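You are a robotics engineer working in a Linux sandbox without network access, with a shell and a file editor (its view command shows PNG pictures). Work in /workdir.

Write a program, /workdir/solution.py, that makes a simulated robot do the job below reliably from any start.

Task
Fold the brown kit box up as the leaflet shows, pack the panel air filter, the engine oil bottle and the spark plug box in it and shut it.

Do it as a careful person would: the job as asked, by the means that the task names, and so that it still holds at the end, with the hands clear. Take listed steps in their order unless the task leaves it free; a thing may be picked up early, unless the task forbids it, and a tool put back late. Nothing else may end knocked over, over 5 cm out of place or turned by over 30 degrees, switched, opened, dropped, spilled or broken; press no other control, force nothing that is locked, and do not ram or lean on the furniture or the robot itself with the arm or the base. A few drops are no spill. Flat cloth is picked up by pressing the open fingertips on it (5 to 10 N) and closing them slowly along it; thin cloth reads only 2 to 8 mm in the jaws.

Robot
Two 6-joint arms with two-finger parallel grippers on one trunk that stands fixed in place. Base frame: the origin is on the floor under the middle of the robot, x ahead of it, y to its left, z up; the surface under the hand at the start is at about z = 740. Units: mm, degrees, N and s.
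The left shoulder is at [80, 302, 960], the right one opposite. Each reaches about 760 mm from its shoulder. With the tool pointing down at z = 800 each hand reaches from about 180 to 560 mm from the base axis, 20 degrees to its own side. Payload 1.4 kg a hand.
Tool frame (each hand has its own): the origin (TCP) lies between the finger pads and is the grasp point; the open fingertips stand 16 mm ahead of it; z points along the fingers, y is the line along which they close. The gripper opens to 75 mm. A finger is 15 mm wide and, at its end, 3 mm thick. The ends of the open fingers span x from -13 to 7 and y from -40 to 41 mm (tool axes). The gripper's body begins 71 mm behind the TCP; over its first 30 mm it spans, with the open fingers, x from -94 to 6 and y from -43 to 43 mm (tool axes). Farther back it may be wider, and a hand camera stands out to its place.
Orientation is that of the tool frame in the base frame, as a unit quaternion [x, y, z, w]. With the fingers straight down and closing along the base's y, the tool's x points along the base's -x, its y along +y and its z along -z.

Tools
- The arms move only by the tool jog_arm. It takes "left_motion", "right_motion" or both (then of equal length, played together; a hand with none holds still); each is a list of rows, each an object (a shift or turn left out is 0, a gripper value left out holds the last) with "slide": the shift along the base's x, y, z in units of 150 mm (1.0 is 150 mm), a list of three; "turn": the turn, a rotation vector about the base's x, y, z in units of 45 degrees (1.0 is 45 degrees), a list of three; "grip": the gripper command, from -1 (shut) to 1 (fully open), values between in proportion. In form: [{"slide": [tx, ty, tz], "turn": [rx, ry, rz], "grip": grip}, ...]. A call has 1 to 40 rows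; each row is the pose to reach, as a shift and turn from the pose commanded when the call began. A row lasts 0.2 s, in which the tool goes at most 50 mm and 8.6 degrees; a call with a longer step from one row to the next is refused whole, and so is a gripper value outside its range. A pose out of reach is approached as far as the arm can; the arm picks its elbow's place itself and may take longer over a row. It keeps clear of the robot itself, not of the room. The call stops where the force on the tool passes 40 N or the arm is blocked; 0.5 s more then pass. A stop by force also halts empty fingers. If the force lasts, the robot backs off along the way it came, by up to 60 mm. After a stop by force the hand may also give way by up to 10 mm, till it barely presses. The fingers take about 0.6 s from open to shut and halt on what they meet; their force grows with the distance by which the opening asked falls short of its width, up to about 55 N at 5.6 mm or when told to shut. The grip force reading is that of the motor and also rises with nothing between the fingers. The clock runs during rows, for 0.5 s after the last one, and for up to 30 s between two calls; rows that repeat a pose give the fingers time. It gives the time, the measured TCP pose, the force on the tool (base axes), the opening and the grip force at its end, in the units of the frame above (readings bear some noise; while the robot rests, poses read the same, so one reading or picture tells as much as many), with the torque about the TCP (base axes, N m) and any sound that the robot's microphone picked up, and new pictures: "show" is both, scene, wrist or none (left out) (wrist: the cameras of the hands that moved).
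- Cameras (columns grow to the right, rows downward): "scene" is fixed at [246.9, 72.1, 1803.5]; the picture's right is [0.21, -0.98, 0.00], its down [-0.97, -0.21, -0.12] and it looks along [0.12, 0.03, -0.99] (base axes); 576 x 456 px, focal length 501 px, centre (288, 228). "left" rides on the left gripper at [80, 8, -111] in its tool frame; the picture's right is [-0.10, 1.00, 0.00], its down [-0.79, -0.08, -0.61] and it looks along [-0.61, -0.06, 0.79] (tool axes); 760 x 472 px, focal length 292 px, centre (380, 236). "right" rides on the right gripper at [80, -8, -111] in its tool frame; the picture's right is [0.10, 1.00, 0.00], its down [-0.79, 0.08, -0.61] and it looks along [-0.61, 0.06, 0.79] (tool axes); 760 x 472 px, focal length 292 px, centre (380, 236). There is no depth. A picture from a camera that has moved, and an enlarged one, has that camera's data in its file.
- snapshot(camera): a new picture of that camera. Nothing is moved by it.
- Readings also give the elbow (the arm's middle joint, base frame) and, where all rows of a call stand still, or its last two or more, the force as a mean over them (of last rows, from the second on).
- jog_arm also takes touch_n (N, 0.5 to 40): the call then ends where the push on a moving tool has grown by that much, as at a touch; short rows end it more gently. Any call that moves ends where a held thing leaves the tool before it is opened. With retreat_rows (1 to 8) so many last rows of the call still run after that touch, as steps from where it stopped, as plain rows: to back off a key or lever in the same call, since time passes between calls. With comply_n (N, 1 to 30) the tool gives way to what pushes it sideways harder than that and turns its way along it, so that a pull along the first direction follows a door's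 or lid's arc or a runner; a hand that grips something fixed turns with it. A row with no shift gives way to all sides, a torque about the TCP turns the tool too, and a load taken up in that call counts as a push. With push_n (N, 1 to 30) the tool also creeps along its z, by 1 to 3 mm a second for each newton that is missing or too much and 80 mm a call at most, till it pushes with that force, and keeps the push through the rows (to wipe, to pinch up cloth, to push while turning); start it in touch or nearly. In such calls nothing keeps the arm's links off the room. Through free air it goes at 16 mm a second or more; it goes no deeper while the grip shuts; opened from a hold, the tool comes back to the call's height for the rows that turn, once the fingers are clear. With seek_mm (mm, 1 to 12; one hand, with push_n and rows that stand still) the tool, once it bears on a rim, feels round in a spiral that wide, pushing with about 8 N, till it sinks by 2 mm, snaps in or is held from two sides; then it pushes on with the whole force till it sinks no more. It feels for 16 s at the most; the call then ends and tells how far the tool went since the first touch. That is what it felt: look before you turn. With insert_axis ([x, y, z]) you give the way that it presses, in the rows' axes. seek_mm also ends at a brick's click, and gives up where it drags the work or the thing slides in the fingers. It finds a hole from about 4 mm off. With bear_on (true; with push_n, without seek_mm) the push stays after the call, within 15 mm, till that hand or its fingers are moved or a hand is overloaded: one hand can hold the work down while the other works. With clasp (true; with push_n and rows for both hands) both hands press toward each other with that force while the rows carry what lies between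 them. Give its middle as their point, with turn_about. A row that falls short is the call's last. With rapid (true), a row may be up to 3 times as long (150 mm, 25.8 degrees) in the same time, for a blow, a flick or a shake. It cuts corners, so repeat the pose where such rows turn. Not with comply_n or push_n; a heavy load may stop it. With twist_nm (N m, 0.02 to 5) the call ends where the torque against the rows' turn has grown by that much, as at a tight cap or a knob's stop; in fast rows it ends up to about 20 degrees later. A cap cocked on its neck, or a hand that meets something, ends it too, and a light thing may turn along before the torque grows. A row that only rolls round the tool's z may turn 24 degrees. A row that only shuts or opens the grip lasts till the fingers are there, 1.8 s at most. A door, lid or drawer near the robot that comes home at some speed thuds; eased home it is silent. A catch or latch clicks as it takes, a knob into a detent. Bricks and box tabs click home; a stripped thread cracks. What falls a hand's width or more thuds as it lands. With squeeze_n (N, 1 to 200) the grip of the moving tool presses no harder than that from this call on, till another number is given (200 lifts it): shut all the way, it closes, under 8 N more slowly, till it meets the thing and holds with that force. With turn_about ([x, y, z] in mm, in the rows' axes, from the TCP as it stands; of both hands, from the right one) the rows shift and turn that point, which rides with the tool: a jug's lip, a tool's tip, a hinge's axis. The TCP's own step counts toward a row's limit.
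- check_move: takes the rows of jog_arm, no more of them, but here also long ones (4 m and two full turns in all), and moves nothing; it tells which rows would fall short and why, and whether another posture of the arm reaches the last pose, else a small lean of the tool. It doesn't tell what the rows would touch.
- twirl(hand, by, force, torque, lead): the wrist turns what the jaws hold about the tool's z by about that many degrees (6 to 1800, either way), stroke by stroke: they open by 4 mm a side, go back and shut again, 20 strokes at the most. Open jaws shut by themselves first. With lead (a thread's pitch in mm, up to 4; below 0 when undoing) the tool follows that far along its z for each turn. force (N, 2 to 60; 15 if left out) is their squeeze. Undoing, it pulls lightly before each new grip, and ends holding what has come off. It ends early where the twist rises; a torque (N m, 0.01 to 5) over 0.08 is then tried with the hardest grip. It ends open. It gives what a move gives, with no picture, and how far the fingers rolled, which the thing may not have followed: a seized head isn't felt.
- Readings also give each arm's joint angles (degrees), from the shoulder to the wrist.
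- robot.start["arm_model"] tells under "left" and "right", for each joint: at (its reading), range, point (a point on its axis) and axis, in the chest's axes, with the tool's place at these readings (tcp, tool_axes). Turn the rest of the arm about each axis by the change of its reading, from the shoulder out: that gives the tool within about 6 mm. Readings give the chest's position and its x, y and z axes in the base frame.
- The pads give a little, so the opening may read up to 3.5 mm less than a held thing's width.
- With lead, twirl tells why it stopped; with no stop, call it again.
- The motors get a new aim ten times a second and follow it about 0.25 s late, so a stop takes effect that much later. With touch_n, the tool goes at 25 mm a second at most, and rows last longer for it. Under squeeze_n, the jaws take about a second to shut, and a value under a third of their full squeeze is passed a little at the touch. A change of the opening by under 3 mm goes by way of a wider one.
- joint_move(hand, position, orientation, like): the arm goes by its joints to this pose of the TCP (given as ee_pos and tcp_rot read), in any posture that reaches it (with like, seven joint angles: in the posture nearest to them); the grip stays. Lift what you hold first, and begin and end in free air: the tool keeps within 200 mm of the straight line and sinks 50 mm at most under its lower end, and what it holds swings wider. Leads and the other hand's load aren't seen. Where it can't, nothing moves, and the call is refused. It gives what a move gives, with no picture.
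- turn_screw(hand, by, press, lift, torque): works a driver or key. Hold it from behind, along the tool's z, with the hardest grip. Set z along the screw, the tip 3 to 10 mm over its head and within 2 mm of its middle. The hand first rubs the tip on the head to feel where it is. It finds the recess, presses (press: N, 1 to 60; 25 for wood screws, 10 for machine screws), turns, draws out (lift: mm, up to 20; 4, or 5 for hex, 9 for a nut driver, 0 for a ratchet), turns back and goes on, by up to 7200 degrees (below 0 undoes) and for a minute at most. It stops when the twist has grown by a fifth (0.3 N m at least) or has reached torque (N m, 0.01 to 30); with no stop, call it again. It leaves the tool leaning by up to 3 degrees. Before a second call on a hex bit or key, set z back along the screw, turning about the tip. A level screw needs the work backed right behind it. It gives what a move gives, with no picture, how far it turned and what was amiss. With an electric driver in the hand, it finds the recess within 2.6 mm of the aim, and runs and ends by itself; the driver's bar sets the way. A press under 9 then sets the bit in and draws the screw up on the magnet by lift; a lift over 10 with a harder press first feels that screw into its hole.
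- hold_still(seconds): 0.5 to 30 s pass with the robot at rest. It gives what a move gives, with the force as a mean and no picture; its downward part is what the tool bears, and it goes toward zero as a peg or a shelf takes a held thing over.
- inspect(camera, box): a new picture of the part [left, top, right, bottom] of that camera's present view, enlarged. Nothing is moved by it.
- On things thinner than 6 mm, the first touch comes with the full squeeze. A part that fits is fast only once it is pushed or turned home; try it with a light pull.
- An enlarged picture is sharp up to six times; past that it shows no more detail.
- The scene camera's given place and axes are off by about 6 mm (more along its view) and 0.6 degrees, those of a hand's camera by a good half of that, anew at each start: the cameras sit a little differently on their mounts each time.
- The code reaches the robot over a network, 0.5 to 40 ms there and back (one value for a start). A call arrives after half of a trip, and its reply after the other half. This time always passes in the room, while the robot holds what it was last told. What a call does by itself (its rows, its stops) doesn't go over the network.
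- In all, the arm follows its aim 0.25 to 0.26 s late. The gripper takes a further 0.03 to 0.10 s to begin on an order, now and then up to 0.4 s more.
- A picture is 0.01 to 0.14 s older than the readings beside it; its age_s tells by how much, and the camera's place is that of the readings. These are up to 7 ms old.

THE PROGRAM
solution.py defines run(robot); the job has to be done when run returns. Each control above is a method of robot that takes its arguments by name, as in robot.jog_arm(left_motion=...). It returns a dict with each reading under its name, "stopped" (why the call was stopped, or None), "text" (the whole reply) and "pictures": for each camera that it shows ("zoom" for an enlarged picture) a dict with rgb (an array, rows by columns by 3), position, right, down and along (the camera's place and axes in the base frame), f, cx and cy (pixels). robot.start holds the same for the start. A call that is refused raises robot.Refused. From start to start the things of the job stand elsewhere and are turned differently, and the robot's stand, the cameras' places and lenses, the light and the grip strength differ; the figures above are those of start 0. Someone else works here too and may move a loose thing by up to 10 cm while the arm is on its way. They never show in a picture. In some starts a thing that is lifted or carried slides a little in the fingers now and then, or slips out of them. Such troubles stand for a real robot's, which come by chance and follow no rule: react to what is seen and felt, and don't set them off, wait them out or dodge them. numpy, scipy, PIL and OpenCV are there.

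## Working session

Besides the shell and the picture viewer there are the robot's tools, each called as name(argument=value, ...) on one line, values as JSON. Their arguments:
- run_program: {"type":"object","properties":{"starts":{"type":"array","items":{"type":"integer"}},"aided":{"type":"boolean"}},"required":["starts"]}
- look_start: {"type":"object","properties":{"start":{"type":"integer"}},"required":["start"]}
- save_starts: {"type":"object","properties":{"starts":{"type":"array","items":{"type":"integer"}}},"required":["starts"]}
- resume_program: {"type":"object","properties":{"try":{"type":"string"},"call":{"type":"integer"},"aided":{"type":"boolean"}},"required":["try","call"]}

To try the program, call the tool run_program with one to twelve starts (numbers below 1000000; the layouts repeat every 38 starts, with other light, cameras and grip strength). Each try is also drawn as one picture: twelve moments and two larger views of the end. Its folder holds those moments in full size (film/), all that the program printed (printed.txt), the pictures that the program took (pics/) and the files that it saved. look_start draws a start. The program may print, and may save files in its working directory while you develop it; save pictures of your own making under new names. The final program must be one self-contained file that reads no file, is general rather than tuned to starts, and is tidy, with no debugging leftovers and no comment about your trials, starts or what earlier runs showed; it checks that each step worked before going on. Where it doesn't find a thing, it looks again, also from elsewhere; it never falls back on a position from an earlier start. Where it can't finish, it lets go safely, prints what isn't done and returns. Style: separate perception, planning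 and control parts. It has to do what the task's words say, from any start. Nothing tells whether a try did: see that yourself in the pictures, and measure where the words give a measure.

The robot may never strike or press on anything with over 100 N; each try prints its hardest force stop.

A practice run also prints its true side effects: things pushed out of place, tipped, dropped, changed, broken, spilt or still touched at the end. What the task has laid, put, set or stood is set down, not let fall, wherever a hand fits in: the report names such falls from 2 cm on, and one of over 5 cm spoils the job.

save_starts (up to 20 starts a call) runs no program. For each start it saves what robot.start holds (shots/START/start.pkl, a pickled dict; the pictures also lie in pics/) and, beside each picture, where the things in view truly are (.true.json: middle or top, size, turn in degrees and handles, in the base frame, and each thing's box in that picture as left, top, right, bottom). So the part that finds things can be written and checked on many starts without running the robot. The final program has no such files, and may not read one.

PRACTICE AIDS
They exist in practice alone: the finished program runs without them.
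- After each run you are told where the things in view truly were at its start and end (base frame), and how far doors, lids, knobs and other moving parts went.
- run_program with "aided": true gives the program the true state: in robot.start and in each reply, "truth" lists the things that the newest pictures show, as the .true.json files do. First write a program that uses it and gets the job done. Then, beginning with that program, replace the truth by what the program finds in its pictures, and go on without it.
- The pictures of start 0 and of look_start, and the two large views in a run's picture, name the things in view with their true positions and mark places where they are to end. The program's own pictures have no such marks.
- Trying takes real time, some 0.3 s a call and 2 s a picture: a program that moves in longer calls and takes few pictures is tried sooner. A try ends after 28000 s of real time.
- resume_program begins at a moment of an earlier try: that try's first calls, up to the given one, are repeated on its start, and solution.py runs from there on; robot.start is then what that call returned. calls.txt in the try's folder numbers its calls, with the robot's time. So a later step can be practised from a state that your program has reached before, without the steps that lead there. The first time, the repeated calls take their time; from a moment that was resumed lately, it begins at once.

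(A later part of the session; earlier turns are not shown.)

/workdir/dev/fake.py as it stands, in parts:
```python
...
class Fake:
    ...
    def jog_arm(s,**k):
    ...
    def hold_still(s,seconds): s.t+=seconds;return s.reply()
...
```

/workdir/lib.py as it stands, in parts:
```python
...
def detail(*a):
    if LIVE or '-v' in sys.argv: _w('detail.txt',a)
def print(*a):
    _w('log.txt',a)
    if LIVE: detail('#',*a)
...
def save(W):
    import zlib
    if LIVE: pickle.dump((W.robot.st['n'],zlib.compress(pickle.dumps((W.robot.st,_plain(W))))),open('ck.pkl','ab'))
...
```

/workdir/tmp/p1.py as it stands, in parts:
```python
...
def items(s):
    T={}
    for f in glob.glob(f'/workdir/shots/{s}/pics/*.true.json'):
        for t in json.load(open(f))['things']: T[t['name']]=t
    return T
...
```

```bash
cd /workdir && awk '$1>=323 && $1<=417' runs/116_start11517/detail.txt | cut -c1-200; head -3 runs/116_start11517/log.txt
```

```text
324 clamp_back_ear SW r[29 84 104]F[2 -3 -1]o0.0 
325 clamp_back_ear r[34 84 30]F[1 -1 0]o9.9 
326 clamp_back_ear r[32 85 28]F[-1 0 0]o2.7 RBe=98
327 clamp_back_ear r[24 84 16]F[-2 1 1]o2.7 B=92
328 clamp_back_ear r[24 84 16]F[-1 1 0]o2.7 
329 fold_side_wall r[19 88 13]F[1 -2 -4]o3.0 RFe=100 RBe=95 x=430
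330 right_front_wall SW l[-68 93 103]F[2 -1 -1]o0.0 r[18 88 13]F[0 1 -3]o3.0 
331 right_front_wall l[-61 43 30]F[4 -1 0]o8.0 r[18 88 13]F[0 0 -4]o3.0 RFe=98 F=85
332 right_front_wall l[-61 42 30]F[1 -1 0]o2.3 r[18 88 13]F[0 0 -4]o3.0 F=90
333 right_front_wall l[-60 42 30]F[1 0 0]o40.3 r[18 88 13]F[0 0 -4]o3.0 F=85
334 right_front_wall l[-59 93 103]F[-1 1 2]o40.3 r[18 88 13]F[0 -1 -5]o3.0 
335 get_under_side_wall SW l[-1 250 59]F[1 1 -1]o40.3 r[17 88 13]F[1 0 -4]o3.0 
337 get_under_side_wall l[0 240 10]F[1 0 -1]o0.0 r[23 90 31]F[-2 1 0]o3.0 Ro=2 RFe=96 B=86 x=438 z=757 yaw=-94 tilt=8
338 get_under_side_wall l[0 200 9]F[1 0 -2]o0.0 r[23 90 31]F[-1 1 0]o3.0 
339 get_under_side_wall l[0 200 9]F[1 0 -2]o0.0 r[18 89 13]F[-2 0 -7]o3.0 RBe=93 B=92 Li=4 Lt=4 Lo=8 x=435 z=741 tilt=0
341 roll_side_wall l[-2 86 102]F[2 -3 0]o0.0 r[18 88 12]F[-1 -2 -5]o3.0 Li=11 Lt=11 Lo=88 Lw=-5
342 roll_side_wall l[-3 72 90]F[-1 0 -3]o17.9 r[18 88 12]F[0 0 -7]o3.0 Li=26 Lt=22 Lo=91
343 roll_side_wall l[-2 73 69]F[2 -1 -2]o51.7 r[18 89 12]F[0 -2 -4]o3.0 Li=51 Lt=27 Lw=-3
344 roll_side_wall l[-2 77 47]F[3 -2 -2]o55.9 r[19 91 13]F[-1 1 -5]o3.4 Li=88
345 roll_side_wall l[-1 74 40]F[3 -1 -2]o47.9 r[19 91 13]F[-1 1 -4]o3.4 Li=98
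346 roll_side_wall l[2 80 28]F[0 1 -4]o26.2 r[18 91 12]F[-1 0 -6]o3.4 LBe=94 Li=128 Lt=25 LFe=91 y=-2
347 roll_side_wall l[3 84 29]F[-1 0 1]o15.6 r[18 92 12]F[0 0 -7]o3.4 LBe=90 Li=130 Lt=36
348 seat_tabs l[0 87 28]F[-1 0 0]o8.4 r[18 92 12]F[-1 0 -5]o3.4 Li=124 Lt=55 x=433
349 seat_tabs l[-2 88 30]F[-1 3 6]o8.0 r[18 91 12]F[0 1 -6]o3.4 x=431 yaw=-92
350 seat_tabs l[-3 88 30]F[-1 1 4]o8.4 r[18 91 12]F[-1 1 -6]o3.4 Li=122 Lt=58
351 seat_tabs l[-2 89 16]F[10 -3 -21]o8.7 r[17 91 12]F[0 -1 -3]o3.4 Li=120 Lt=60
352 seat_tabs l[-2 87 19]F[1 0 -1]o19.8 r[17 91 12]F[0 0 -4]o3.4 Li=118 Lt=53
353 seat_tabs l[1 85 32]F[-2 4 2]o19.8 r[17 91 12]F[0 0 -4]o3.4 Li=115 Lt=47 Lo=89
354 seat_tabs l[-1 89 31]F[-2 2 0]o8.0 r[17 91 12]F[0 0 -4]o3.4 Li=123 Lt=56
355 seat_tabs l[-1 89 31]F[-1 2 -1]o8.0 r[17 91 12]F[0 0 -4]o3.4 
356 seat_tabs l[-1 89 31]F[-2 3 0]o8.4 r[17 91 12]F[-1 0 -4]o3.4 Lt=58
357 seat_tabs l[0 88 25]F[3 -2 -13]o8.4 r[19 90 14]F[0 0 -1]o3.0 RBe=95 Li=120
358 seat_tabs l[2 87 27]F[0 0 0]o20.5 r[19 89 13]F[0 0 -1]o3.0 Li=115 Lt=52
359 seat_tabs l[1 88 32]F[-1 1 2]o19.8 r[19 88 13]F[-1 1 0]o3.0 RBe=93 Lt=48 y=1
360 seat_tabs l[-1 90 32]F[0 1 0]o8.0 r[19 88 14]F[-1 0 0]o3.0 Li=123 Lt=57
361 seat_tabs l[-1 91 32]F[-2 2 1]o8.0 r[19 88 14]F[0 0 0]o3.0 
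362 seat_tabs l[-1 91 32]F[-1 2 1]o8.0 r[19 88 14]F[0 0 0]o3.0 
363 seat_tabs l[-2 91 29]F[4 -4 -17]o8.4 r[20 87 14]F[-1 -1 0]o3.0 RBe=95 Li=121
364 seat_tabs l[0 88 32]F[1 0 -1]o20.1 r[20 87 14]F[0 0 0]o3.0 Li=114 Lt=50
365 seat_tabs l[1 89 33]F[1 0 0]o20.5 r[20 86 14]F[1 0 -1]o3.0 Lt=48 x=433
366 seat_tabs l[0 93 74]F[2 -1 0]o20.1 r[20 86 14]F[0 0 -1]o3.0 B=90 Li=74 Lt=33 Lo=56 LFe=89 Lw=-1 x=431
367 press_rim l[-31 124 128]F[-4 2 -1]o0.0 r[20 86 14]F[0 -1 0]o3.0 Li=71
368 leave l[-31 124 128]F[-2 2 1]o0.0 r[24 85 18]F[1 0 0]o2.7 x=434 z=744
369 leave l[-31 124 128]F[-2 1 0]o0.0 r[26 84 19]F[-1 1 1]o35.7 Ro=0 RFe=98 RBe=97 B=78 LFe=102 z=741 yaw=-90
370 leave l[-31 124 128]F[-2 1 -1]o0.0 r[-1 83 95]F[-1 1 1]o35.7 Lo=52
371 rest SW r[-1 83 95]F[0 0 2]o35.7 
372 rest SW 
373 rest r[-182 361 258]F[-1 0 -1]o0.0 
377 clamp_back_ear SW r[29 84 104]F[3 -3 0]o0.0 
378 clamp_back_ear r[30 86 25]F[2 -2 -1]o9.9 
379 clamp_back_ear r[29 85 25]F[0 0 -1]o2.7 
380 clamp_back_ear r[29 84 20]F[-2 2 0]o2.7 B=88
381 clamp_back_ear r[29 85 20]F[-1 0 -2]o2.3 
382 refold_side_wall SW l[-39 174 65]F[0 -1 -1]o0.0 r[29 85 20]F[-1 1 -1]o2.3 
383 refold_side_wall l[-22 151 58]F[0 0 -2]o44.5 r[27 86 20]F[0 0 -6]o2.3 B=83
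384 refold_side_wall l[0 77 48]F[4 -2 -1]o44.5 r[27 86 20]F[0 0 -7]o2.3 Li=80 Lt=35 Lo=84 x=432
385 refold_side_wall l[-3 87 55]F[-2 1 2]o22.4 r[27 87 20]F[0 -1 -7]o2.3 RBe=100 B=85 Li=94 Lt=39 LFe=89 x=430 y=-1 z=744 yaw=-88 tilt=2
386 refold_side_wall l[0 84 51]F[0 -1 1]o21.7 r[27 87 20]F[0 0 -8]o2.3 RBe=98 B=83 Li=98 Lt=42 Lo=87 x=432 z=742 tilt=0
387 refold_side_wall l[2 83 43]F[1 -2 -2]o22.4 r[27 87 20]F[-1 -1 -8]o2.3 Li=106 Lt=44
388 refold_side_wall l[2 83 35]F[-1 -1 -2]o22.4 r[27 87 20]F[0 0 -9]o2.3 Li=110 Lt=47 Lo=89
389 refold_side_wall l[3 86 32]F[0 0 -3]o16.0 r[27 87 20]F[1 0 -9]o2.3 Li=118 Lt=50
390 seat_tabs l[3 88 31]F[1 -1 -1]o8.0 r[27 87 20]F[1 0 -9]o2.3 Li=122 Lt=57
391 seat_tabs l[3 88 33]F[-6 4 6]o8.0 r[27 87 20]F[1 0 -10]o2.3 
392 seat_tabs l[3 88 33]F[-2 2 5]o8.4 r[27 87 20]F[0 0 -9]o2.3 
393 seat_tabs l[3 89 20]F[10 -2 -25]o8.7 r[27 87 20]F[0 -1 -8]o2.3 Li=113 Lt=66
394 seat_tabs l[-4 89 10]F[2 0 -4]o19.8 r[27 87 20]F[1 0 -9]o2.3 Li=117 Lt=57
395 seat_tabs l[0 86 32]F[-3 3 2]o19.8 r[27 87 20]F[1 0 -9]o2.3 Li=112 Lt=51 yaw=-90
396 seat_tabs l[0 89 32]F[-1 1 0]o8.0 r[27 87 20]F[2 -1 -10]o2.3 Li=122 Lt=57
397 seat_tabs l[0 89 32]F[-2 1 2]o8.0 r[27 87 20]F[1 -1 -9]o2.3 
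398 seat_tabs l[0 89 33]F[-1 1 1]o8.4 r[27 87 20]F[2 -1 -9]o2.3 
399 seat_tabs l[2 89 25]F[2 0 -9]o8.4 r[30 87 22]F[-1 -1 -2]o2.3 Li=120 Lt=60 x=435
400 seat_tabs l[3 88 27]F[0 0 0]o20.5 r[30 86 22]F[0 0 -2]o2.3 Li=114 Lt=54
401 seat_tabs l[-3 84 31]F[0 1 0]o19.8 r[30 86 22]F[0 0 -2]o2.3 Li=112 Lt=51 x=433
402 seat_tabs l[-2 88 31]F[-1 1 0]o8.4 r[30 87 22]F[1 0 -3]o2.3 Li=122 Lt=58
403 seat_tabs l[-2 88 32]F[-1 0 2]o8.4 r[30 87 22]F[1 1 -3]o2.3 
404 seat_tabs l[-2 88 32]F[-1 1 2]o8.4 r[30 87 22]F[1 0 -2]o2.3 
405 seat_tabs l[-1 89 28]F[4 -2 -17]o8.4 r[30 87 22]F[-1 0 0]o2.3 Li=120
406 seat_tabs l[1 87 31]F[0 0 -1]o20.1 r[30 87 22]F[0 0 -1]o2.3 Li=113 Lt=54 x=435
407 seat_tabs l[2 86 33]F[-2 2 -1]o20.1 r[30 86 22]F[0 0 -1]o2.3 Li=110 Lt=51 y=1
408 seat_tabs l[0 89 76]F[2 0 -1]o20.5 r[30 85 22]F[0 -1 0]o2.3 RBe=101 Li=73 Lt=35 Lo=54 x=430 y=-2 yaw=-87
409 press_rim l[-30 120 131]F[-3 1 0]o0.0 r[30 86 22]F[1 0 0]o2.3 Li=71
410 leave l[-30 120 131]F[-2 1 -1]o0.0 r[29 86 21]F[-1 2 -3]o2.3 
411 leave l[-31 120 131]F[-2 1 0]o0.0 r[24 86 17]F[1 -1 -1]o36.1 B=78
412 leave l[-31 120 131]F[-3 1 0]o0.0 r[-1 83 96]F[-3 3 2]o36.1 Lo=52 LFe=100
413 rest SW r[-2 82 96]F[-2 1 1]o36.1 
414 rest SW LBe=102
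415 rest r[-184 360 258]F[-1 -1 -1]o0.0 
frame (-8.3,-1.2,0.0) box (263.9,64.6,-80.7) bench 380.0 425.0
63 51s move the panel air filter aside
 true (263.9,64.6,-80.7) | err (0.1,-0.2,-0.0) q0.76
```

```bash
cd /workdir && cat runs/116_start12687/detail.txt | cut -c1-160; cat runs/116_start12687/calls.txt | tail -25; ls runs/116_start12687/pics | grep png | tr '\n' ' '
```

```text
7 calibrate_arm SW l[-104 5 142]F[5 -1 1]o0.0 x=459 y=-99 z=741 yaw=49 air[490 309 750]64t0 oil[573 -353 752]87t0 plug[631 279 752]126t0
8 calibrate_arm l[-103 4 142]F[1 0 0]o0.0 
10 calibrate_arm SW l[-91 -20 145]F[-4 1 0]o0.0 
11 calibrate_arm l[-91 -20 145]F[-4 0 0]o0.0 
13 calibrate_arm SW l[-87 29 146]F[-2 0 0]o0.0 
14 calibrate_arm l[-87 28 146]F[3 0 1]o0.0 
16 calibrate_arm SW l[-118 -52 123]F[-1 1 -1]o0.0 
17 calibrate_arm l[-118 -52 123]F[1 -1 0]o0.0 
19 calibrate_arm SW l[-108 50 131]F[4 1 1]o0.0 
20 calibrate_arm l[-108 51 131]F[3 1 1]o0.0 
22 calibrate_arm SW l[-141 -19 118]F[-3 0 1]o0.0 
23 calibrate_arm l[-141 -19 118]F[-2 0 1]o0.0 
25 calibrate_arm SW l[-137 33 119]F[-2 0 -1]o0.0 
26 calibrate_arm l[-137 33 119]F[-1 0 -1]o0.0 
28 calibrate_arm SW 
29 calibrate_arm 
31 calibrate_arm SW r[-58 60 142]F[0 -3 1]o0.0 
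32 calibrate_arm r[-58 60 142]F[1 -2 0]o0.0 
34 calibrate_arm SW r[-30 53 146]F[-1 3 1]o0.0 
35 calibrate_arm r[-30 53 146]F[-1 3 0]o0.0 
37 calibrate_arm SW r[-77 39 147]F[-1 1 0]o0.0 
38 calibrate_arm r[-77 39 147]F[0 2 0]o0.0 
40 calibrate_arm SW r[-5 87 125]F[1 -1 0]o0.0 
41 calibrate_arm r[-5 86 126]F[2 -1 0]o0.0 
43 calibrate_arm SW r[-104 58 129]F[-1 -1 0]o0.0 
44 calibrate_arm r[-104 57 128]F[0 3 0]o0.0 
46 calibrate_arm SW r[-43 102 118]F[1 3 1]o0.0 
47 calibrate_arm r[-43 103 118]F[0 2 0]o0.0 
49 calibrate_arm SW r[-93 87 117]F[1 -1 0]o0.0 
50 calibrate_arm r[-93 87 118]F[1 -1 0]o0.0 
52 calibrate_arm SW 
53 calibrate_arm 
# Stopped: the right camera saw too little of the blank. Not done: folding the box, packing the panel air filter, packing the engine oil bottle, packing the spa
# end call 54 clock 52 real 67
31 31.1 s joint_move
32 32.4 s hold_still
33 32.4 s snapshot
34 33.6 s joint_move
35 34.9 s hold_still
36 34.9 s snapshot
37 36.6 s joint_move
38 37.8 s hold_still
39 37.9 s snapshot
40 39.3 s joint_move
41 40.5 s hold_still
42 40.6 s snapshot
43 41.9 s joint_move
44 43.1 s hold_still
45 43.2 s snapshot
46 44.6 s joint_move
47 45.9 s hold_still
48 45.9 s snapshot
49 47.8 s joint_move
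50 49.0 s hold_still
51 49.0 s snapshot
52 50.7 s joint_move
53 52.0 s hold_still
54 52.0 s snapshot
55 52.1 s inspect
000_left.png 000_right.png 000_scene.png 006_scene.png 007_zoom.png 010_left.png 014_left.png 017_left.png 021_left.png 024_left.png 028_left.png 031_left.png 035_left.png 038_right.png 042_right.png 045_right.png 049_right.png 052_right.png 056_right.png 059_right.png 063_right.png 064_zoom.png 
```

```bash
cd /workdir && python3 -c "
from PIL import Image
d='runs/116_start12687/pics/'
n=['007_zoom','010_left','038_right','042_right','049_right','063_right']
M=Image.new('RGB',(1520,472*3))
for i,k in enumerate(n):
    im=Image.open(d+k+'.png'); im.thumbnail((760,472)); M.paste(im,(760*(i%2),472*(i//2)))
M.save('tmp/v.png')"; sed -n 1,135p src/d_see.py
```

```text
# ======================================================================================================
# Perception: pictures, the flat blank, the parts and the table
# ======================================================================================================

# Ranges of log(red / green), of log(blue / green) and of their sum, counted from the table's own colour.
TINTS = {"table": ((-0.25, 0.25), (-0.16, 0.2), (-9, 9)),
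         "card": ((0.42, 0.95), (-0.7, -0.13), (0.08, 9)),
         "white": ((0.25, 0.65), (-0.12, 0.2), (-9, 9)),
         "panel air filter": ((1.0, 9), (-1.2, 0), (0.4, 9)),
         "engine oil bottle": ((-9, 0.05), (-1.2, -0.19), (-9, 9)),
         "spark plug box": ((0.3, 1.1), (-9, -0.4), (-9, 0))}
CELL = 4.0
GRID = np.dstack(np.meshgrid(np.arange(-150, 1100, CELL), np.arange(-800, 800, CELL)))
MOUTH = at_height(np.dstack(np.meshgrid(np.arange(-82.0, 83), np.arange(-56.0, 57))), WALL)  # the box's open top


class Picture:
    """A picture with its camera's pose. Taking colours relative to the table removes the camera's colour cast."""

    def __init__(self, data, camera):
        self.camera, self.f, self.centre = camera, data["f"], np.array([data["cx"], data["cy"]]) - 0.5
        self.light = np.log(cv2.GaussianBlur(data["rgb"].astype("f4"), (0, 0), 0.7) + 4)
        chroma = self.light[..., ::2] - self.light[..., 1:2]
        teal = (chroma[..., 0] < -0.15) & (abs(chroma[..., 1]) < 0.3) & (self.light[..., 1] > 4.2)
        chroma -= np.median(chroma[teal], axis=0) if teal.mean() > 0.02 else np.float32([-0.42, -0.03])
        self.tint = np.dstack([chroma, chroma.sum(2)])
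        self.masks = {}

    def mask(self, name):
        if name not in self.masks:
            low, high = np.transpose(TINTS[name])
            self.masks[name] = ((cv2.inRange(self.tint, low, high) > 0) & (self.light.max(2) > 3.7)).astype("f4")
        return self.masks[name]

    def project(self, points):
        seen = apply(inv(self.camera), points)
        return seen[..., :2] / np.maximum(seen[..., 2:], 1) * self.f + self.centre

    def on_plane(self, pixels, z):
        rays = at_height((pixels - self.centre) / self.f, 1) @ self.camera[:3, :3].T
        return self.camera[:3, 3] + rays * (z - self.camera[2, 3]) / np.minimum(rays[..., 2:], -1e-3)

    def scale(self, points):
        """Pixels per mm at these points."""
        return self.f / np.maximum(apply(inv(self.camera), points)[..., 2], 30)

    def from_above(self, name):
        return sample(self.mask(name), self.project(at_height(GRID, TABLE + CARD)))


def sample(image, pixels):
    return cv2.remap(image, pixels.clip(-9, 9999).astype("f4"), None, cv2.INTER_LINEAR)


def camera_pose(data):
    u, _, vt = np.linalg.svd(np.c_[data["right"], data["down"], data["along"]])
    return pose(u @ vt, data["position"])


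def edge_samples(polygon, step):
    """Evenly spaced points on a polygon's edges, with the outward normals."""
    points, normals = [], []
    for a, b in zip(polygon, np.roll(polygon, -1, 0)):
        count = int(np.linalg.norm(b - a) / step + 0.25)
        points += [a + (k + 0.5) / count * (b - a) for k in range(count)]
        normals += [unit((b - a)[::-1] * [1, -1])] * count
    return np.array(points), np.array(normals)


def search_blank(picture, yaws):
    """The rough pose of the flat blank: its outline is matched with the table as seen from above."""
    seen = 1.3 * picture.from_above("card") - 0.7 * picture.from_above("table") - 0.3
    half, found = int(320 / CELL), []
    for yaw in yaws:
        shape = np.zeros((2 * half + 1, 2 * half + 1), "f4")
        cv2.fillPoly(shape, [np.int32(16 * (OUTLINE @ rot(EZ, yaw)[:2, :2].T / CELL + half))], 1, shift=4)
        template = 2 * shape - cv2.dilate(shape, np.ones((11, 11), "u1"))
        _, score, _, (column, row) = cv2.minMaxLoc(cv2.matchTemplate(seen, template, cv2.TM_CCORR))
        found.append((score, *GRID[row + half, column + half], yaw))
    return planar(*max(found)[1:], TABLE + CARD / 2)


def match_outline(picture, blank, reach):
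    """Points of the blank's cut edge, the pixels within reach where card meets table, and weighted normals."""
    points, normals = edge_samples(OUTLINE, 6)
    points, normals = apply(blank, at_height(points, CARD / 2)), at_height(normals) @ blank[:3, :3].T
    pixels = picture.project(points)
    across = unit(picture.project(points + np.cross(EZ, normals)) - pixels)[:, ::-1] * [-1, 1]
    steps = np.arange(-reach - 5, reach + 5.1, 0.5)
    lines = pixels[:, None] + steps[:, None] * across[:, None]
    drop = -np.gradient(np.exp(sample(picture.light, lines)[..., 0]), axis=1)
    card, table = (sample(picture.mask(name), lines) > 0.7 for name in ("card", "table"))
    score = drop * (np.roll(card, 6, 1) & np.roll(table, -9, 1) & (abs(steps) <= reach)) / (1 + (steps / reach) ** 2)
    rows, best = np.arange(len(points)), score.argmax(1).clip(1, len(steps) - 2)
    before, peak, after = (drop[rows, best + k] for k in (-1, 0, 1))
    offsets = steps[best] + 0.5 * np.clip((before - after) / (2 * (before - 2 * peak + after) - 1e-6), -1, 1)
    eye = picture.camera[:3, 3] - points
    cut_face = ((eye * normals).sum(1) / eye[:, 2]).clip(0, 3) * CARD * picture.scale(points)
    good = score[rows, best] > 2
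    return points[good], (pixels + offsets[:, None] * across)[good], (across / (1 + cut_face[:, None]))[good]


def fit_blank(picture, blank, reaches):
    """Refines the blank's place on the table; None where too little of its edge is seen."""
    for reach in reaches:
        points, pixels, normals = match_outline(picture, blank, reach)
        if len(points) < 60:
            return None
        points = apply(inv(blank), points)
        fit = least_squares(lambda x: ((picture.project(apply(blank @ planar(*x), points)) - pixels) * normals).sum(1),
                            np.zeros(3), loss="cauchy", f_scale=reach / 6)
        blank = blank @ planar(*fit.x)
    return blank


def fit_camera(picture, blank, reaches, spread=(100, 100, 100, 20, 20, 20)):
    """The pose of the camera that sees the blank as the picture shows it; None where the outline doesn't fit."""
    guess, x = picture.camera, np.zeros(6)

    def misfit(x):
        picture.camera = guess @ small_pose(x)
        return np.r_[((picture.project(points) - pixels) * normals).sum(1), x / spread * reach / 8]

    for reach in reaches:
        points, pixels, normals = match_outline(picture, blank, reach)
        if len(points) < 50:
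            return None
        x = least_squares(misfit, x, loss="cauchy", f_scale=reach / 8, x_scale=spread).x
    return picture.camera if np.median(abs(misfit(x))) < 0.6 else None


def fit_part(picture, pixels, size, rounding):
    """Lays a rounded block on the table so that its outline fits these pixels. Gives the misfit and its pose."""
    directions = np.array([(cos(a), sin(a)) for a in range(0, 360, 15)]).T
    corners = list(itertools.product((-1, 1), repeat=3)) * (np.divide(size, 2) - rounding) + size[2] / 2 * EZ
```

View /workdir/tmp/v.png

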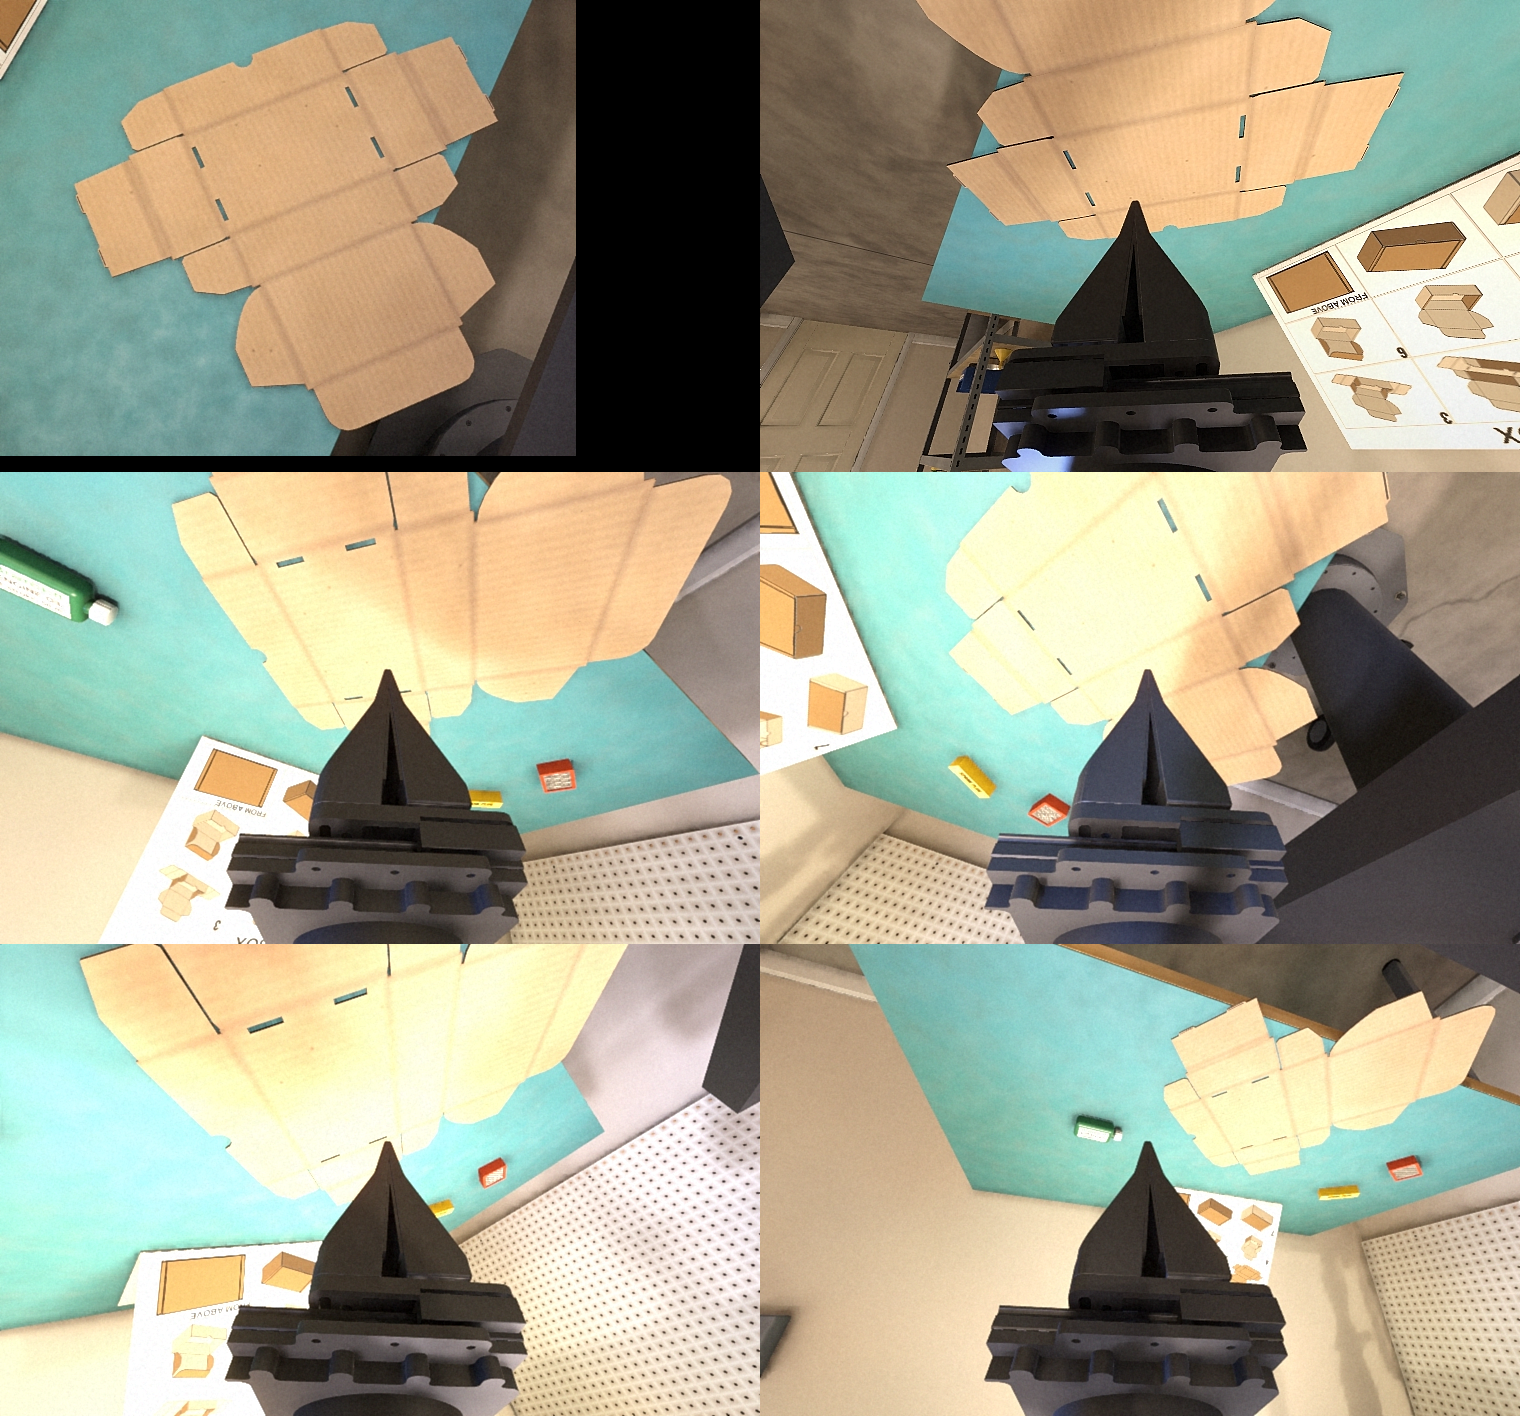

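```bash
cd /workdir && cat > tmp/rollstat.py <<'E'
import glob,re,sys
for f in sorted(glob.glob('runs/*/detail.txt')):
    n=int(f[5:8])
    if n<int(sys.argv[1]): continue
    st={}; cur=None; out=[]
    for line in open(f):
        if line.startswith('#'): continue
        w=line.split()
        for k,v in re.findall(r' (\w+)=(-?\d+)',line): st[k]=int(v)
        if w[1]=='roll_side_wall':
            if cur is None: cur=[]; out.append(cur)
            s='R' if st.get('Ro',0)>30 else 'L'
            if not cur: cur.append(f"{s} B{st.get('B')} w{st.get(s+'w',0)} o{re.findall(r'o([0-9.]+) ',line)[-1 if s=='L' else 0]}")
            cur.append(f"{st.get(s+'t')}/{st.get(s+'i')}")
        elif w[1]=='seat_tabs' and cur is not None and len(cur)<12:
            cur.append(f"{st.get(s+'t')}" + ('c' if 'click' in line else ''))
        else: cur=None
    if out: print(f[5:-11].replace('start',''), ' || '.join(' '.join(c[:4]+c[6:7]+c[8:9]+c[11:]) for c in out))
E
python3 tmp/rollstat.py 85
```

```text
085_37 L B88 w0 o2.1 93/-19 116/-14 132/-9 150/-2 83 83
086_37 L B88 w0 o2.1 53/55 43/89 || L B88 w0 o2.1 54/54 || L B88 w0 o2.1 18/95 || L B88 w0 o2.1 46/67 4/118 68/102 72 81 || R B88 w0 o8.8 8/6 30/13 58/13 96/55 69
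087_0 L B88 w0 o2.0 8/7 29/13 57/13 96/51 68 || R B88 w0 o8.8 7/6 30/14 57/14 98/47 71 81
087_12 L B84 w0 o2.1 9/8 31/14 60/12 90/58 || L B84 w0 o2.1 69/101 69 69 || R B84 w0 o9.0 7/6 29/13 58/13 93/57 || R B84 w0 o9.0 69/101 69 69 81
087_13 L B87 w0 o2.0 7/5 24/13 54/13 92/53 70 83 || R B87 w0 o8.8 8/7 32/14 60/12 98/53 70 81
087_18 L B87 w0 o2.2 8/7 29/14 59/12 91/57 71 80 || R B87 w0 o8.8 8/6 30/13 59/13 94/53 69
087_25 L B88 w0 o2.1 8/7 29/14 60/12 91/57 71 || R B88 w0 o8.8 6/6 29/14 57/14 97/49 73
087_3 L B87 w0 o2.1 5/6 27/14 57/14 98/49 72 || R B87 w0 o9.1 8/6 30/14 60/14 98/51 73
087_6 L B80 w0 o2.2 None/None None/None None/None None/None || L B87 w0 o2.1 7/6 25/13 53/13 89/57 || L B87 w0 o2.1 70/109 70 70 77 75 || R B87 w0 o8.9 6/6 29/13 59/13 93/58 || R B87 w0 o8.9 78/86 69 69 82
087_9 L B88 w0 o2.1 8/7 28/13 56/13 92/55 70 80 || R B88 w0 o8.8 7/6 29/14 57/14 94/51 69 81
089_6 L B80 w0 o2.2 None/None None/None None/None None/None
090_1 L B86 w0 o2.0 7/6 22/14 55/14 92/56 69 || R B86 w0 o9.0 9/7 32/14 61/14 94/56 69
090_10 L B88 w0 o2.0 7/6 27/13 56/13 98/49 72 81 || R B88 w0 o8.8 7/6 28/13 58/13 95/50 || R B88 w0 o8.8 71/97 69 69
090_11 L B87 w0 o2.1 7/6 27/13 56/13 88/59 70 80 || R B87 w0 o8.8 7/6 29/14 59/14 94/55 70
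090_2 L B88 w0 o2.1 8/6 28/14 59/12 95/54 74 || R B88 w0 o9.0 7/6 30/14 58/14 97/49 || R B88 w0 o9.0 82/84 73 70
090_25 L B87 w0 o2.1 7/6 27/14 56/14 88/63 69 || R B87 w0 o8.8 7/6 29/13 58/13 94/52 69 81
090_37 L B88 w0 o2.1 5/6 22/13 54/13 90/61 70 || R B88 w0 o9.0 7/6 28/14 58/12 96/51 74
090_4 L B88 w0 o2.0 7/6 27/14 57/12 91/60 || L B88 w0 o2.0 68/100 68 68 78 || R B88 w0 o8.8 7/6 30/14 58/14 93/55 70
090_5 L B87 w0 o2.0 8/6 28/13 58/13 97/54 70 81 || R B87 w0 o8.8 7/6 31/14 60/14 94/54 || R B87 w0 o8.8 78/86 69 69
090_7 L B83 w0 o1.9 6/5 16/13 51/13 79/73 || L B83 w0 o1.9 67/102 70 70 64 66 66 || L B88 w0 o1.9 38/76 -2/119 || L B86 w0 o1.9 29/87 10/109 || L B87 w0 o1.9 35/94 46/104 51/117 58 54 56 || L B85 w0 o1.9 25/92 4/119 || L B85 w0 o1.9 30/95 46/106 52/118 57 54 56
090_8 L B87 w0 o2.1 8/7 28/14 59/14 88/60 70 || R B87 w0 o8.9 7/6 28/14 57/14 94/53 69 81
096_1 L B85 w0 o2.0 11/9 31/13 61/13 93/57 69
098_14 L B88 w0 o2.2 9/7 32/13 60/13 96/51 73 83 || R B88 w0 o8.9 7/6 29/14 58/12 96/50 69 82
098_15 L B88 w0 o2.2 7/6 29/14 58/12 91/56 73 || R B88 w0 o8.9 7/6 27/13 59/13 96/51 75
098_16 L B87 w0 o2.1 8/6 30/14 59/14 93/54 74 || R B87 w0 o9.0 7/6 31/13 61/13 96/52 70 83
098_17 L B77 w0 o2.2 None/None None/None None/None None/None || L B88 w0 o2.1 8/7 30/13 58/13 92/58 73 81 || R B88 w0 o9.0 8/6 29/13 56/13 93/54 71 82
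098_19 L B86 w0 o2.1 11/9 33/14 60/14 87/64 69 || R B86 w0 o8.9 7/6 30/13 58/13 93/54 69
098_20 L B87 w0 o2.0 10/8 33/14 61/12 93/58 70 82 || R B87 w0 o8.9 8/7 31/14 60/14 98/48 87
098_22 L B87 w0 o2.1 8/6 27/13 56/13 93/56 72 81 || R B87 w0 o9.0 7/6 29/13 58/13 95/55 71 82
098_23 L B87 w0 o2.2 7/6 27/13 56/13 93/58 70 80 || R B87 w0 o9.0 8/6 29/13 58/13 93/54 || R B87 w0 o9.0 73/95 69 69 82
098_26 L B88 w0 o2.1 9/8 30/14 60/12 92/56 73 81 || R B88 w0 o8.8 7/6 30/13 59/13 92/55 68 81
099_15 L B87 w0 o2.2 10/8 31/14 59/14 93/57 73
099_20 L B89 w0 o3.0 8/6 29/13 58/13 89/58 69 81
099_21 L B88 w0 o2.2 8/6 29/14 58/14 96/52 70
099_24 L B88 w0 o2.0 9/8 30/13 58/13 95/52 70
099_27 L B88 w0 o2.0 8/6 30/14 60/14 98/49 73
099_28 L B88 w0 o2.1 9/7 31/14 60/12 91/58 69
099_29 L B88 w0 o2.1 8/7 29/14 58/14 92/55 73 81
099_30 L B88 w0 o2.2 7/6 29/13 57/13 91/56 72
099_33 L B88 w0 o2.2 8/7 29/14 57/12 96/51 70 81
099_34 L B88 w0 o2.1 8/7 28/13 57/13 91/59 || L B88 w0 o2.1 68/100 72 72 80
099_6 L B88 w0 o2.2 8/7 27/14 54/14 80/68 || L B88 w0 o2.1 67/101 67 67 67 68 75
099_7 L B87 w0 o2.2 9/7 31/13 59/13 93/54 || L B87 w0 o1.9 71/98 71 71 80
100_15 L B87 w0 o2.2 8/7 31/14 58/14 96/52 76 || R B87 w0 o8.9 7/6 30/14 60/14 98/52 77
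100_31 L B88 w0 o2.2 8/7 29/13 59/13 94/53 || L B88 w0 o2.2 73/96 69 69 81 || R B88 w0 o8.8 8/6 31/14 59/12 94/53 69 82
100_32 L B88 w0 o2.2 9/8 31/14 60/12 98/49 77 82 || R B88 w0 o9.0 8/6 32/13 60/13 98/51 76
100_35 L B87 w0 o2.3 8/7 30/14 60/14 92/55 71 || R B87 w0 o8.7 7/6 29/14 59/14 96/49 75
100_36 L B88 w0 o2.2 9/7 30/14 60/14 94/53 72 || R B88 w0 o9.0 8/6 30/14 60/14 97/50 75
100_6 L B88 w0 o2.2 8/7 28/14 56/14 83/66 || L B88 w0 o2.1 77/87 69 69 73 73 80 || R B88 w0 o8.9 7/6 28/13 58/13 92/54 || R B88 w0 o8.9 70/99 68 68 82
100_63 L B87 w0 o2.1 8/7 31/13 59/13 89/58 72 || R B87 w0 o8.8 8/7 31/14 61/14 95/53 70
100_66 L B88 w0 o2.0 8/7 31/13 60/13 94/54 70 82 || R B88 w0 o9.0 8/6 29/13 59/13 96/51 70 81
100_67 L B88 w0 o2.1 8/7 31/14 58/14 94/53 72 81 || R B88 w0 o8.8 8/6 32/13 61/13 94/55 69
100_68 L B88 w0 o2.1 7/6 29/13 58/13 90/56 70 81 || R B88 w0 o9.0 7/6 28/13 59/13 94/53 69 82
100_71 L B88 w0 o2.0 9/8 31/14 60/12 96/54 69 || R B88 w0 o8.8 7/6 30/14 60/14 97/51 74
100_72 L B88 w0 o2.0 8/7 29/14 59/14 91/56 70 81 || R B88 w0 o9.0 8/6 31/13 59/13 96/52 69
101_6 L B88 w0 o2.2 8/7 28/14 57/14 87/59 || L B88 w0 o2.1 69/100 69 69 77 75 80 || R B88 w0 o8.9 7/6 28/13 58/13 94/56 || R B88 w0 o8.9 72/98 72 70 81
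102_63 L B87 w0 o2.1 9/8 32/13 61/13 89/59 71 || R B87 w0 o9.0 8/7 31/14 60/14 96/52 72
103_72 L B87 w0 o2.0 9/7 29/13 58/13 90/57 70 || R B87 w0 o9.0 8/6 30/14 58/14 96/51 72 80
113_4941 L B88 w0 o2.2 10/8 31/13 60/13 93/58 73 80 || R B88 w0 o8.8 8/7 32/13 60/13 95/52 72 81
113_5264 L B88 w0 o2.1 8/7 29/14 57/14 93/54 69 || R B88 w0 o9.0 7/6 29/14 58/14 98/48 73
113_5390 L B88 w0 o2.2 7/6 29/14 58/14 90/57 70 || R B88 w0 o9.0 9/8 32/13 63/13 92/61 70 81
113_7003 L B88 w0 o2.1 9/8 30/13 59/13 95/52 68 81 || R B88 w0 o9.2 7/6 27/14 59/14 95/52 69
113_7004 L B88 w0 o2.0 8/7 32/13 60/13 95/52 71
113_7006 L B88 w0 o2.2 8/6 29/14 59/14 97/50 72 || R B88 w0 o9.0 7/6 30/14 57/14 98/47 75
113_7007 L B87 w0 o2.0 8/7 29/14 59/14 88/59 69 || R B87 w0 o9.0 7/6 29/14 60/12 95/53 71 82
113_7008 L B88 w0 o2.1 8/7 29/13 57/13 89/58 73 81 || R B88 w0 o8.8 7/6 30/14 59/14 95/56 71
113_7011 L B88 w0 o2.1 8/7 30/14 58/12 94/51 74 80 || R B88 w0 o9.0 8/6 31/14 62/14 96/53 70 82
113_7013 L B88 w0 o2.1 8/6 28/14 57/14 88/59 || L B88 w0 o2.1 70/98 70 70 || R B88 w0 o9.0 7/6 27/14 56/14 98/51 74
113_7017 L B88 w0 o2.2 8/6 28/14 58/12 89/58 69 79 || R B88 w0 o8.9 8/6 29/14 58/12 94/53 80 80
113_7019 L B88 w0 o2.1 9/8 32/14 61/14 94/53 72 || R B88 w0 o9.0 7/6 29/14 59/14 96/51 69
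114_7004 R B85 w0 o9.0 8/6 30/13 60/13 94/53 73
115_7004 R B84 w0 o9.0 6/6 28/14 58/14 95/53 || R B84 w0 o9.0 71/98 69 69
116_11400 L B88 w0 o2.0 9/7 31/13 59/13 98/49 73 || R B88 w0 o8.8 7/6 29/14 57/14 99/47 77
116_11517 L B92 w-5 o3.0 11/11 22/26 27/51 25/128 55 60
116_11634 L B88 w0 o2.2 8/7 28/14 55/14 86/59 70 || R B88 w0 o8.8 7/6 28/13 58/13 95/52 76
116_11751 L B88 w0 o2.2 9/8 30/13 58/13 94/55 || L B88 w0 o2.2 79/86 70 70 81 || R B88 w0 o9.0 8/6 30/14 59/12 93/54 72 80
116_11868 L B88 w0 o2.1 8/6 30/14 59/12 98/50 || L B88 w0 o2.1 82/84 70 70 || R B88 w0 o8.8 8/7 31/14 60/14 98/50 70
116_11985 L B87 w0 o2.1 9/8 30/13 58/13 89/58 69 || R B87 w0 o9.0 7/6 29/14 59/14 95/52 69 81
116_12102 L B87 w0 o2.1 8/7 29/14 58/14 98/48 71 || R B87 w0 o9.0 7/6 30/14 62/14 98/48 73
116_12219 L B88 w0 o2.1 8/7 28/14 58/14 90/56 68 80 || R B88 w0 o9.0 7/6 29/14 57/14 95/50 74 85
116_12336 L B87 w0 o2.2 9/8 29/14 58/14 98/49 75 || R B87 w0 o9.0 9/7 32/14 61/14 96/53 74
116_12453 L B87 w0 o2.2 9/7 30/14 60/12 96/50 69 || R B87 w0 o9.0 7/6 30/14 59/14 95/51 73
116_12570 L B87 w0 o2.1 7/6 28/13 58/13 91/56 72 81 || R B87 w0 o9.1 6/6 29/14 58/14 94/56 70 82
```

```bash
cd /workdir && python3 -c "
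from PIL import Image
import numpy as np
d='runs/116_start12687/pics/'
for k,pts in (('038_right',[(300,150),(450,60),(600,100),(150,200),(560,304),(487,328)]),('049_right',[(330,150),(300,60),(500,100),(150,200),(60,150),(440,265),(492,228),(200,330)]),('042_right',[(330,120),(200,250),(212,305)])):
    a=np.array(Image.open(d+k+'.png'))
    print(k,[tuple(a[y-1:y+2,x-1:x+2].reshape(-1,3).mean(0).round().astype(int).tolist()) for x,y in pts])
"; ls shots | wc -l; sed -n 135,220p src/d_see.py; sed -n 50,60p src/e_fit.py
```

```text
038_right [(254, 249, 188), (240, 189, 136), (254, 206, 152), (156, 225, 205), (224, 200, 173), (203, 162, 36)]
049_right [(255, 255, 217), (255, 215, 159), (254, 253, 189), (206, 255, 255), (196, 254, 254), (232, 179, 30), (241, 162, 123), (254, 207, 126)]
042_right [(254, 254, 218), (174, 245, 228), (223, 180, 40)]
60
    corners = list(itertools.product((-1, 1), repeat=3)) * (np.divide(size, 2) - rounding) + size[2] / 2 * EZ
    extent = (pixels @ directions).max(0) + 0.5
    centre, sides, yaw = cv2.minAreaRect(picture.on_plane(pixels, TABLE + size[2] / 2)[:, :2].astype("f4"))
    scale = picture.scale([*centre, TABLE])

    def misfit(x):
        placed = apply(planar(*x, TABLE), corners)
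        outline = picture.project(placed) @ directions + rounding * picture.scale(placed)[:, None]
        return (outline.max(0) - extent) / scale

    fits = [least_squares(misfit, [*centre, yaw + turn], method="lm") for turn in (0, 90)]
    best = min(fits, key=lambda fit: fit.cost)
    return np.sqrt(np.mean(best.fun**2)), planar(*best.x, TABLE)


class Sighting(NamedTuple):
    """A part as it lies: the pose of the middle of its underside, x along its length, and its size."""
    misfit: float
    pose: np.ndarray
    size: np.ndarray

    def corners(self, margin=0.0):
        square = np.array([(-1, -1), (1, -1), (1, 1), (-1, 1)])
        return apply(self.pose, at_height(square * (self.size[:2] / 2 + margin)))


def part_outlines(picture, part):
    """The hulls of the largest patches of a part's colour: as they are, and with the glare that adjoins them."""
    colour = cv2.morphologyEx(picture.mask(part.name), cv2.MORPH_OPEN, np.ones((2, 2), "u1")) * picture.mask(part.name)
    glare = (picture.light.max(2) > 5.1) & (picture.mask("table") == 0)
    for mask, doubt in ((colour > 0, 0), ((colour > 0) | glare, 0.7)):
        _, labels = cv2.connectedComponents(cv2.dilate(mask.astype("u1"), np.ones((7, 7), "u1")))
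        for label, _ in collections.Counter(labels[colour > 0].tolist()).most_common(4):
            yield cv2.convexHull(cv2.findNonZero(np.uint8(mask & (labels == label)))).reshape(-1, 2), doubt


def find_part(picture, part):
    """The best sighting of a part that lies flat or on its edge, or None."""
    length, width, height = part.size
    found = []
    for pixels, doubt in part_outlines(picture, part):
        for size, rarity in (((length, width, height), 0), ((length, height, width), 1.5)):
            misfit, T = fit_part(picture, pixels, size, part.rounding)
            ends = [[(s * (length / 2 + x), 0, 0.7 * size[2]) for x in range(6, 18)] for s in (1, -1)]
            white = sample(picture.mask("white"), picture.project(apply(T, ends))).mean(1)
            T = T @ planar(np.sign(white[0] - white[1]) * part.cap / 2, 0, 0)
            if misfit < 4.5 and np.hypot(*T[:2, 3]) < 950:
                found.append(Sighting(misfit + doubt + rarity, T, np.add(size, [part.cap, 0, 0])))
    return min(found, key=lambda sighting: sighting.misfit, default=None)


def lies_in_box(picture, part, box):
    """Whether a part's colour is seen through the open top of the box."""
    return sample(picture.mask(part.name), picture.project(apply(box, MOUTH))).sum() > part.patch


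def footprint(points, margin=0.0):
    """The cells of the table's grid that lie within a margin of the convex hull of some points."""
    cells = np.zeros(GRID.shape[:2], "u1")
    cv2.fillPoly(cells, [cv2.convexHull(np.int32((np.asarray(points)[:, :2] - GRID[0, 0]) / CELL + 0.5))], 1)
    return distance_from(cells) <= margin


def distance_from(cells):
    return CELL * cv2.distanceTransform(np.uint8(cells == 0), cv2.DIST_L2, 5)


def on_grid(values, points):
    return sample(values, (np.atleast_2d(points)[None, :, :2] - GRID[0, 0]) / CELL)[0]


def view_change(before, after):
    """How unlike two pictures from the same place are, from 0 to 1."""
    first, second = (cv2.GaussianBlur(picture.light, (0, 0), 15).ravel() for picture in (before, after))
    return 1 - abs(np.corrcoef(first, second)[0, 1])


def map_table(pictures, things):
    """The cells where the table is bare, or would be without the given things (each an array of points)."""
    bare = np.uint8(sum(picture.from_above("table") > 0.5 for picture in pictures) > 0)
    _, labels, stats, _ = cv2.connectedComponentsWithStats(cv2.medianBlur(bare, 5))
    bare = (labels > 0) & (stats[labels, cv2.CC_STAT_AREA] > 0.1 * stats[1:, cv2.CC_STAT_AREA].max())
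    covered = np.any([footprint(points, 25) for points in things], axis=0)
    return cv2.medianBlur(np.uint8(footprint(GRID[bare]) & (bare | covered)), 7) > 0


    return np.einsum("nij,nj->ni", poses[owners, :3, :3], points) + poses[owners, :3, 3]


class BoxView:
    """A picture, made ready for comparing states of the box with it."""
    SHRINK = 3

    def __init__(self, picture, table, box):
        self.picture, self.cell_area = picture, (self.SHRINK / picture.scale(box[:3, 3])) ** 2
        rows, columns = picture.light.shape[:2]
        ground = picture.on_plane(np.dstack(np.meshgrid(range(columns), range(rows))), TABLE)
```

```bash
cd /workdir && cat > solution.py <<'E'
def run(robot):
    def show(r):
        print({k:v for k,v in r.items() if k.startswith("right_") and ("open" in k or "grip" in k)}, r["stopped"] if "stopped" in r else None)
    show(robot.start); print(robot.start["text"][-900:])
    show(robot.hold_still(seconds=1))
    show(robot.jog_arm(right_motion=[{"grip":-1}]*4, squeeze_n=200))
    show(robot.jog_arm(right_motion=[{"grip":-1}]*4, squeeze_n=50))
    show(robot.jog_arm(right_motion=[{"grip":-1}]*4, squeeze_n=200))
    show(robot.jog_arm(right_motion=[{"grip":-0.95}]*4, squeeze_n=200))
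    show(robot.jog_arm(right_motion=[{"grip":-1}]*4, squeeze_n=200))
E
```

```text
(no output)
```

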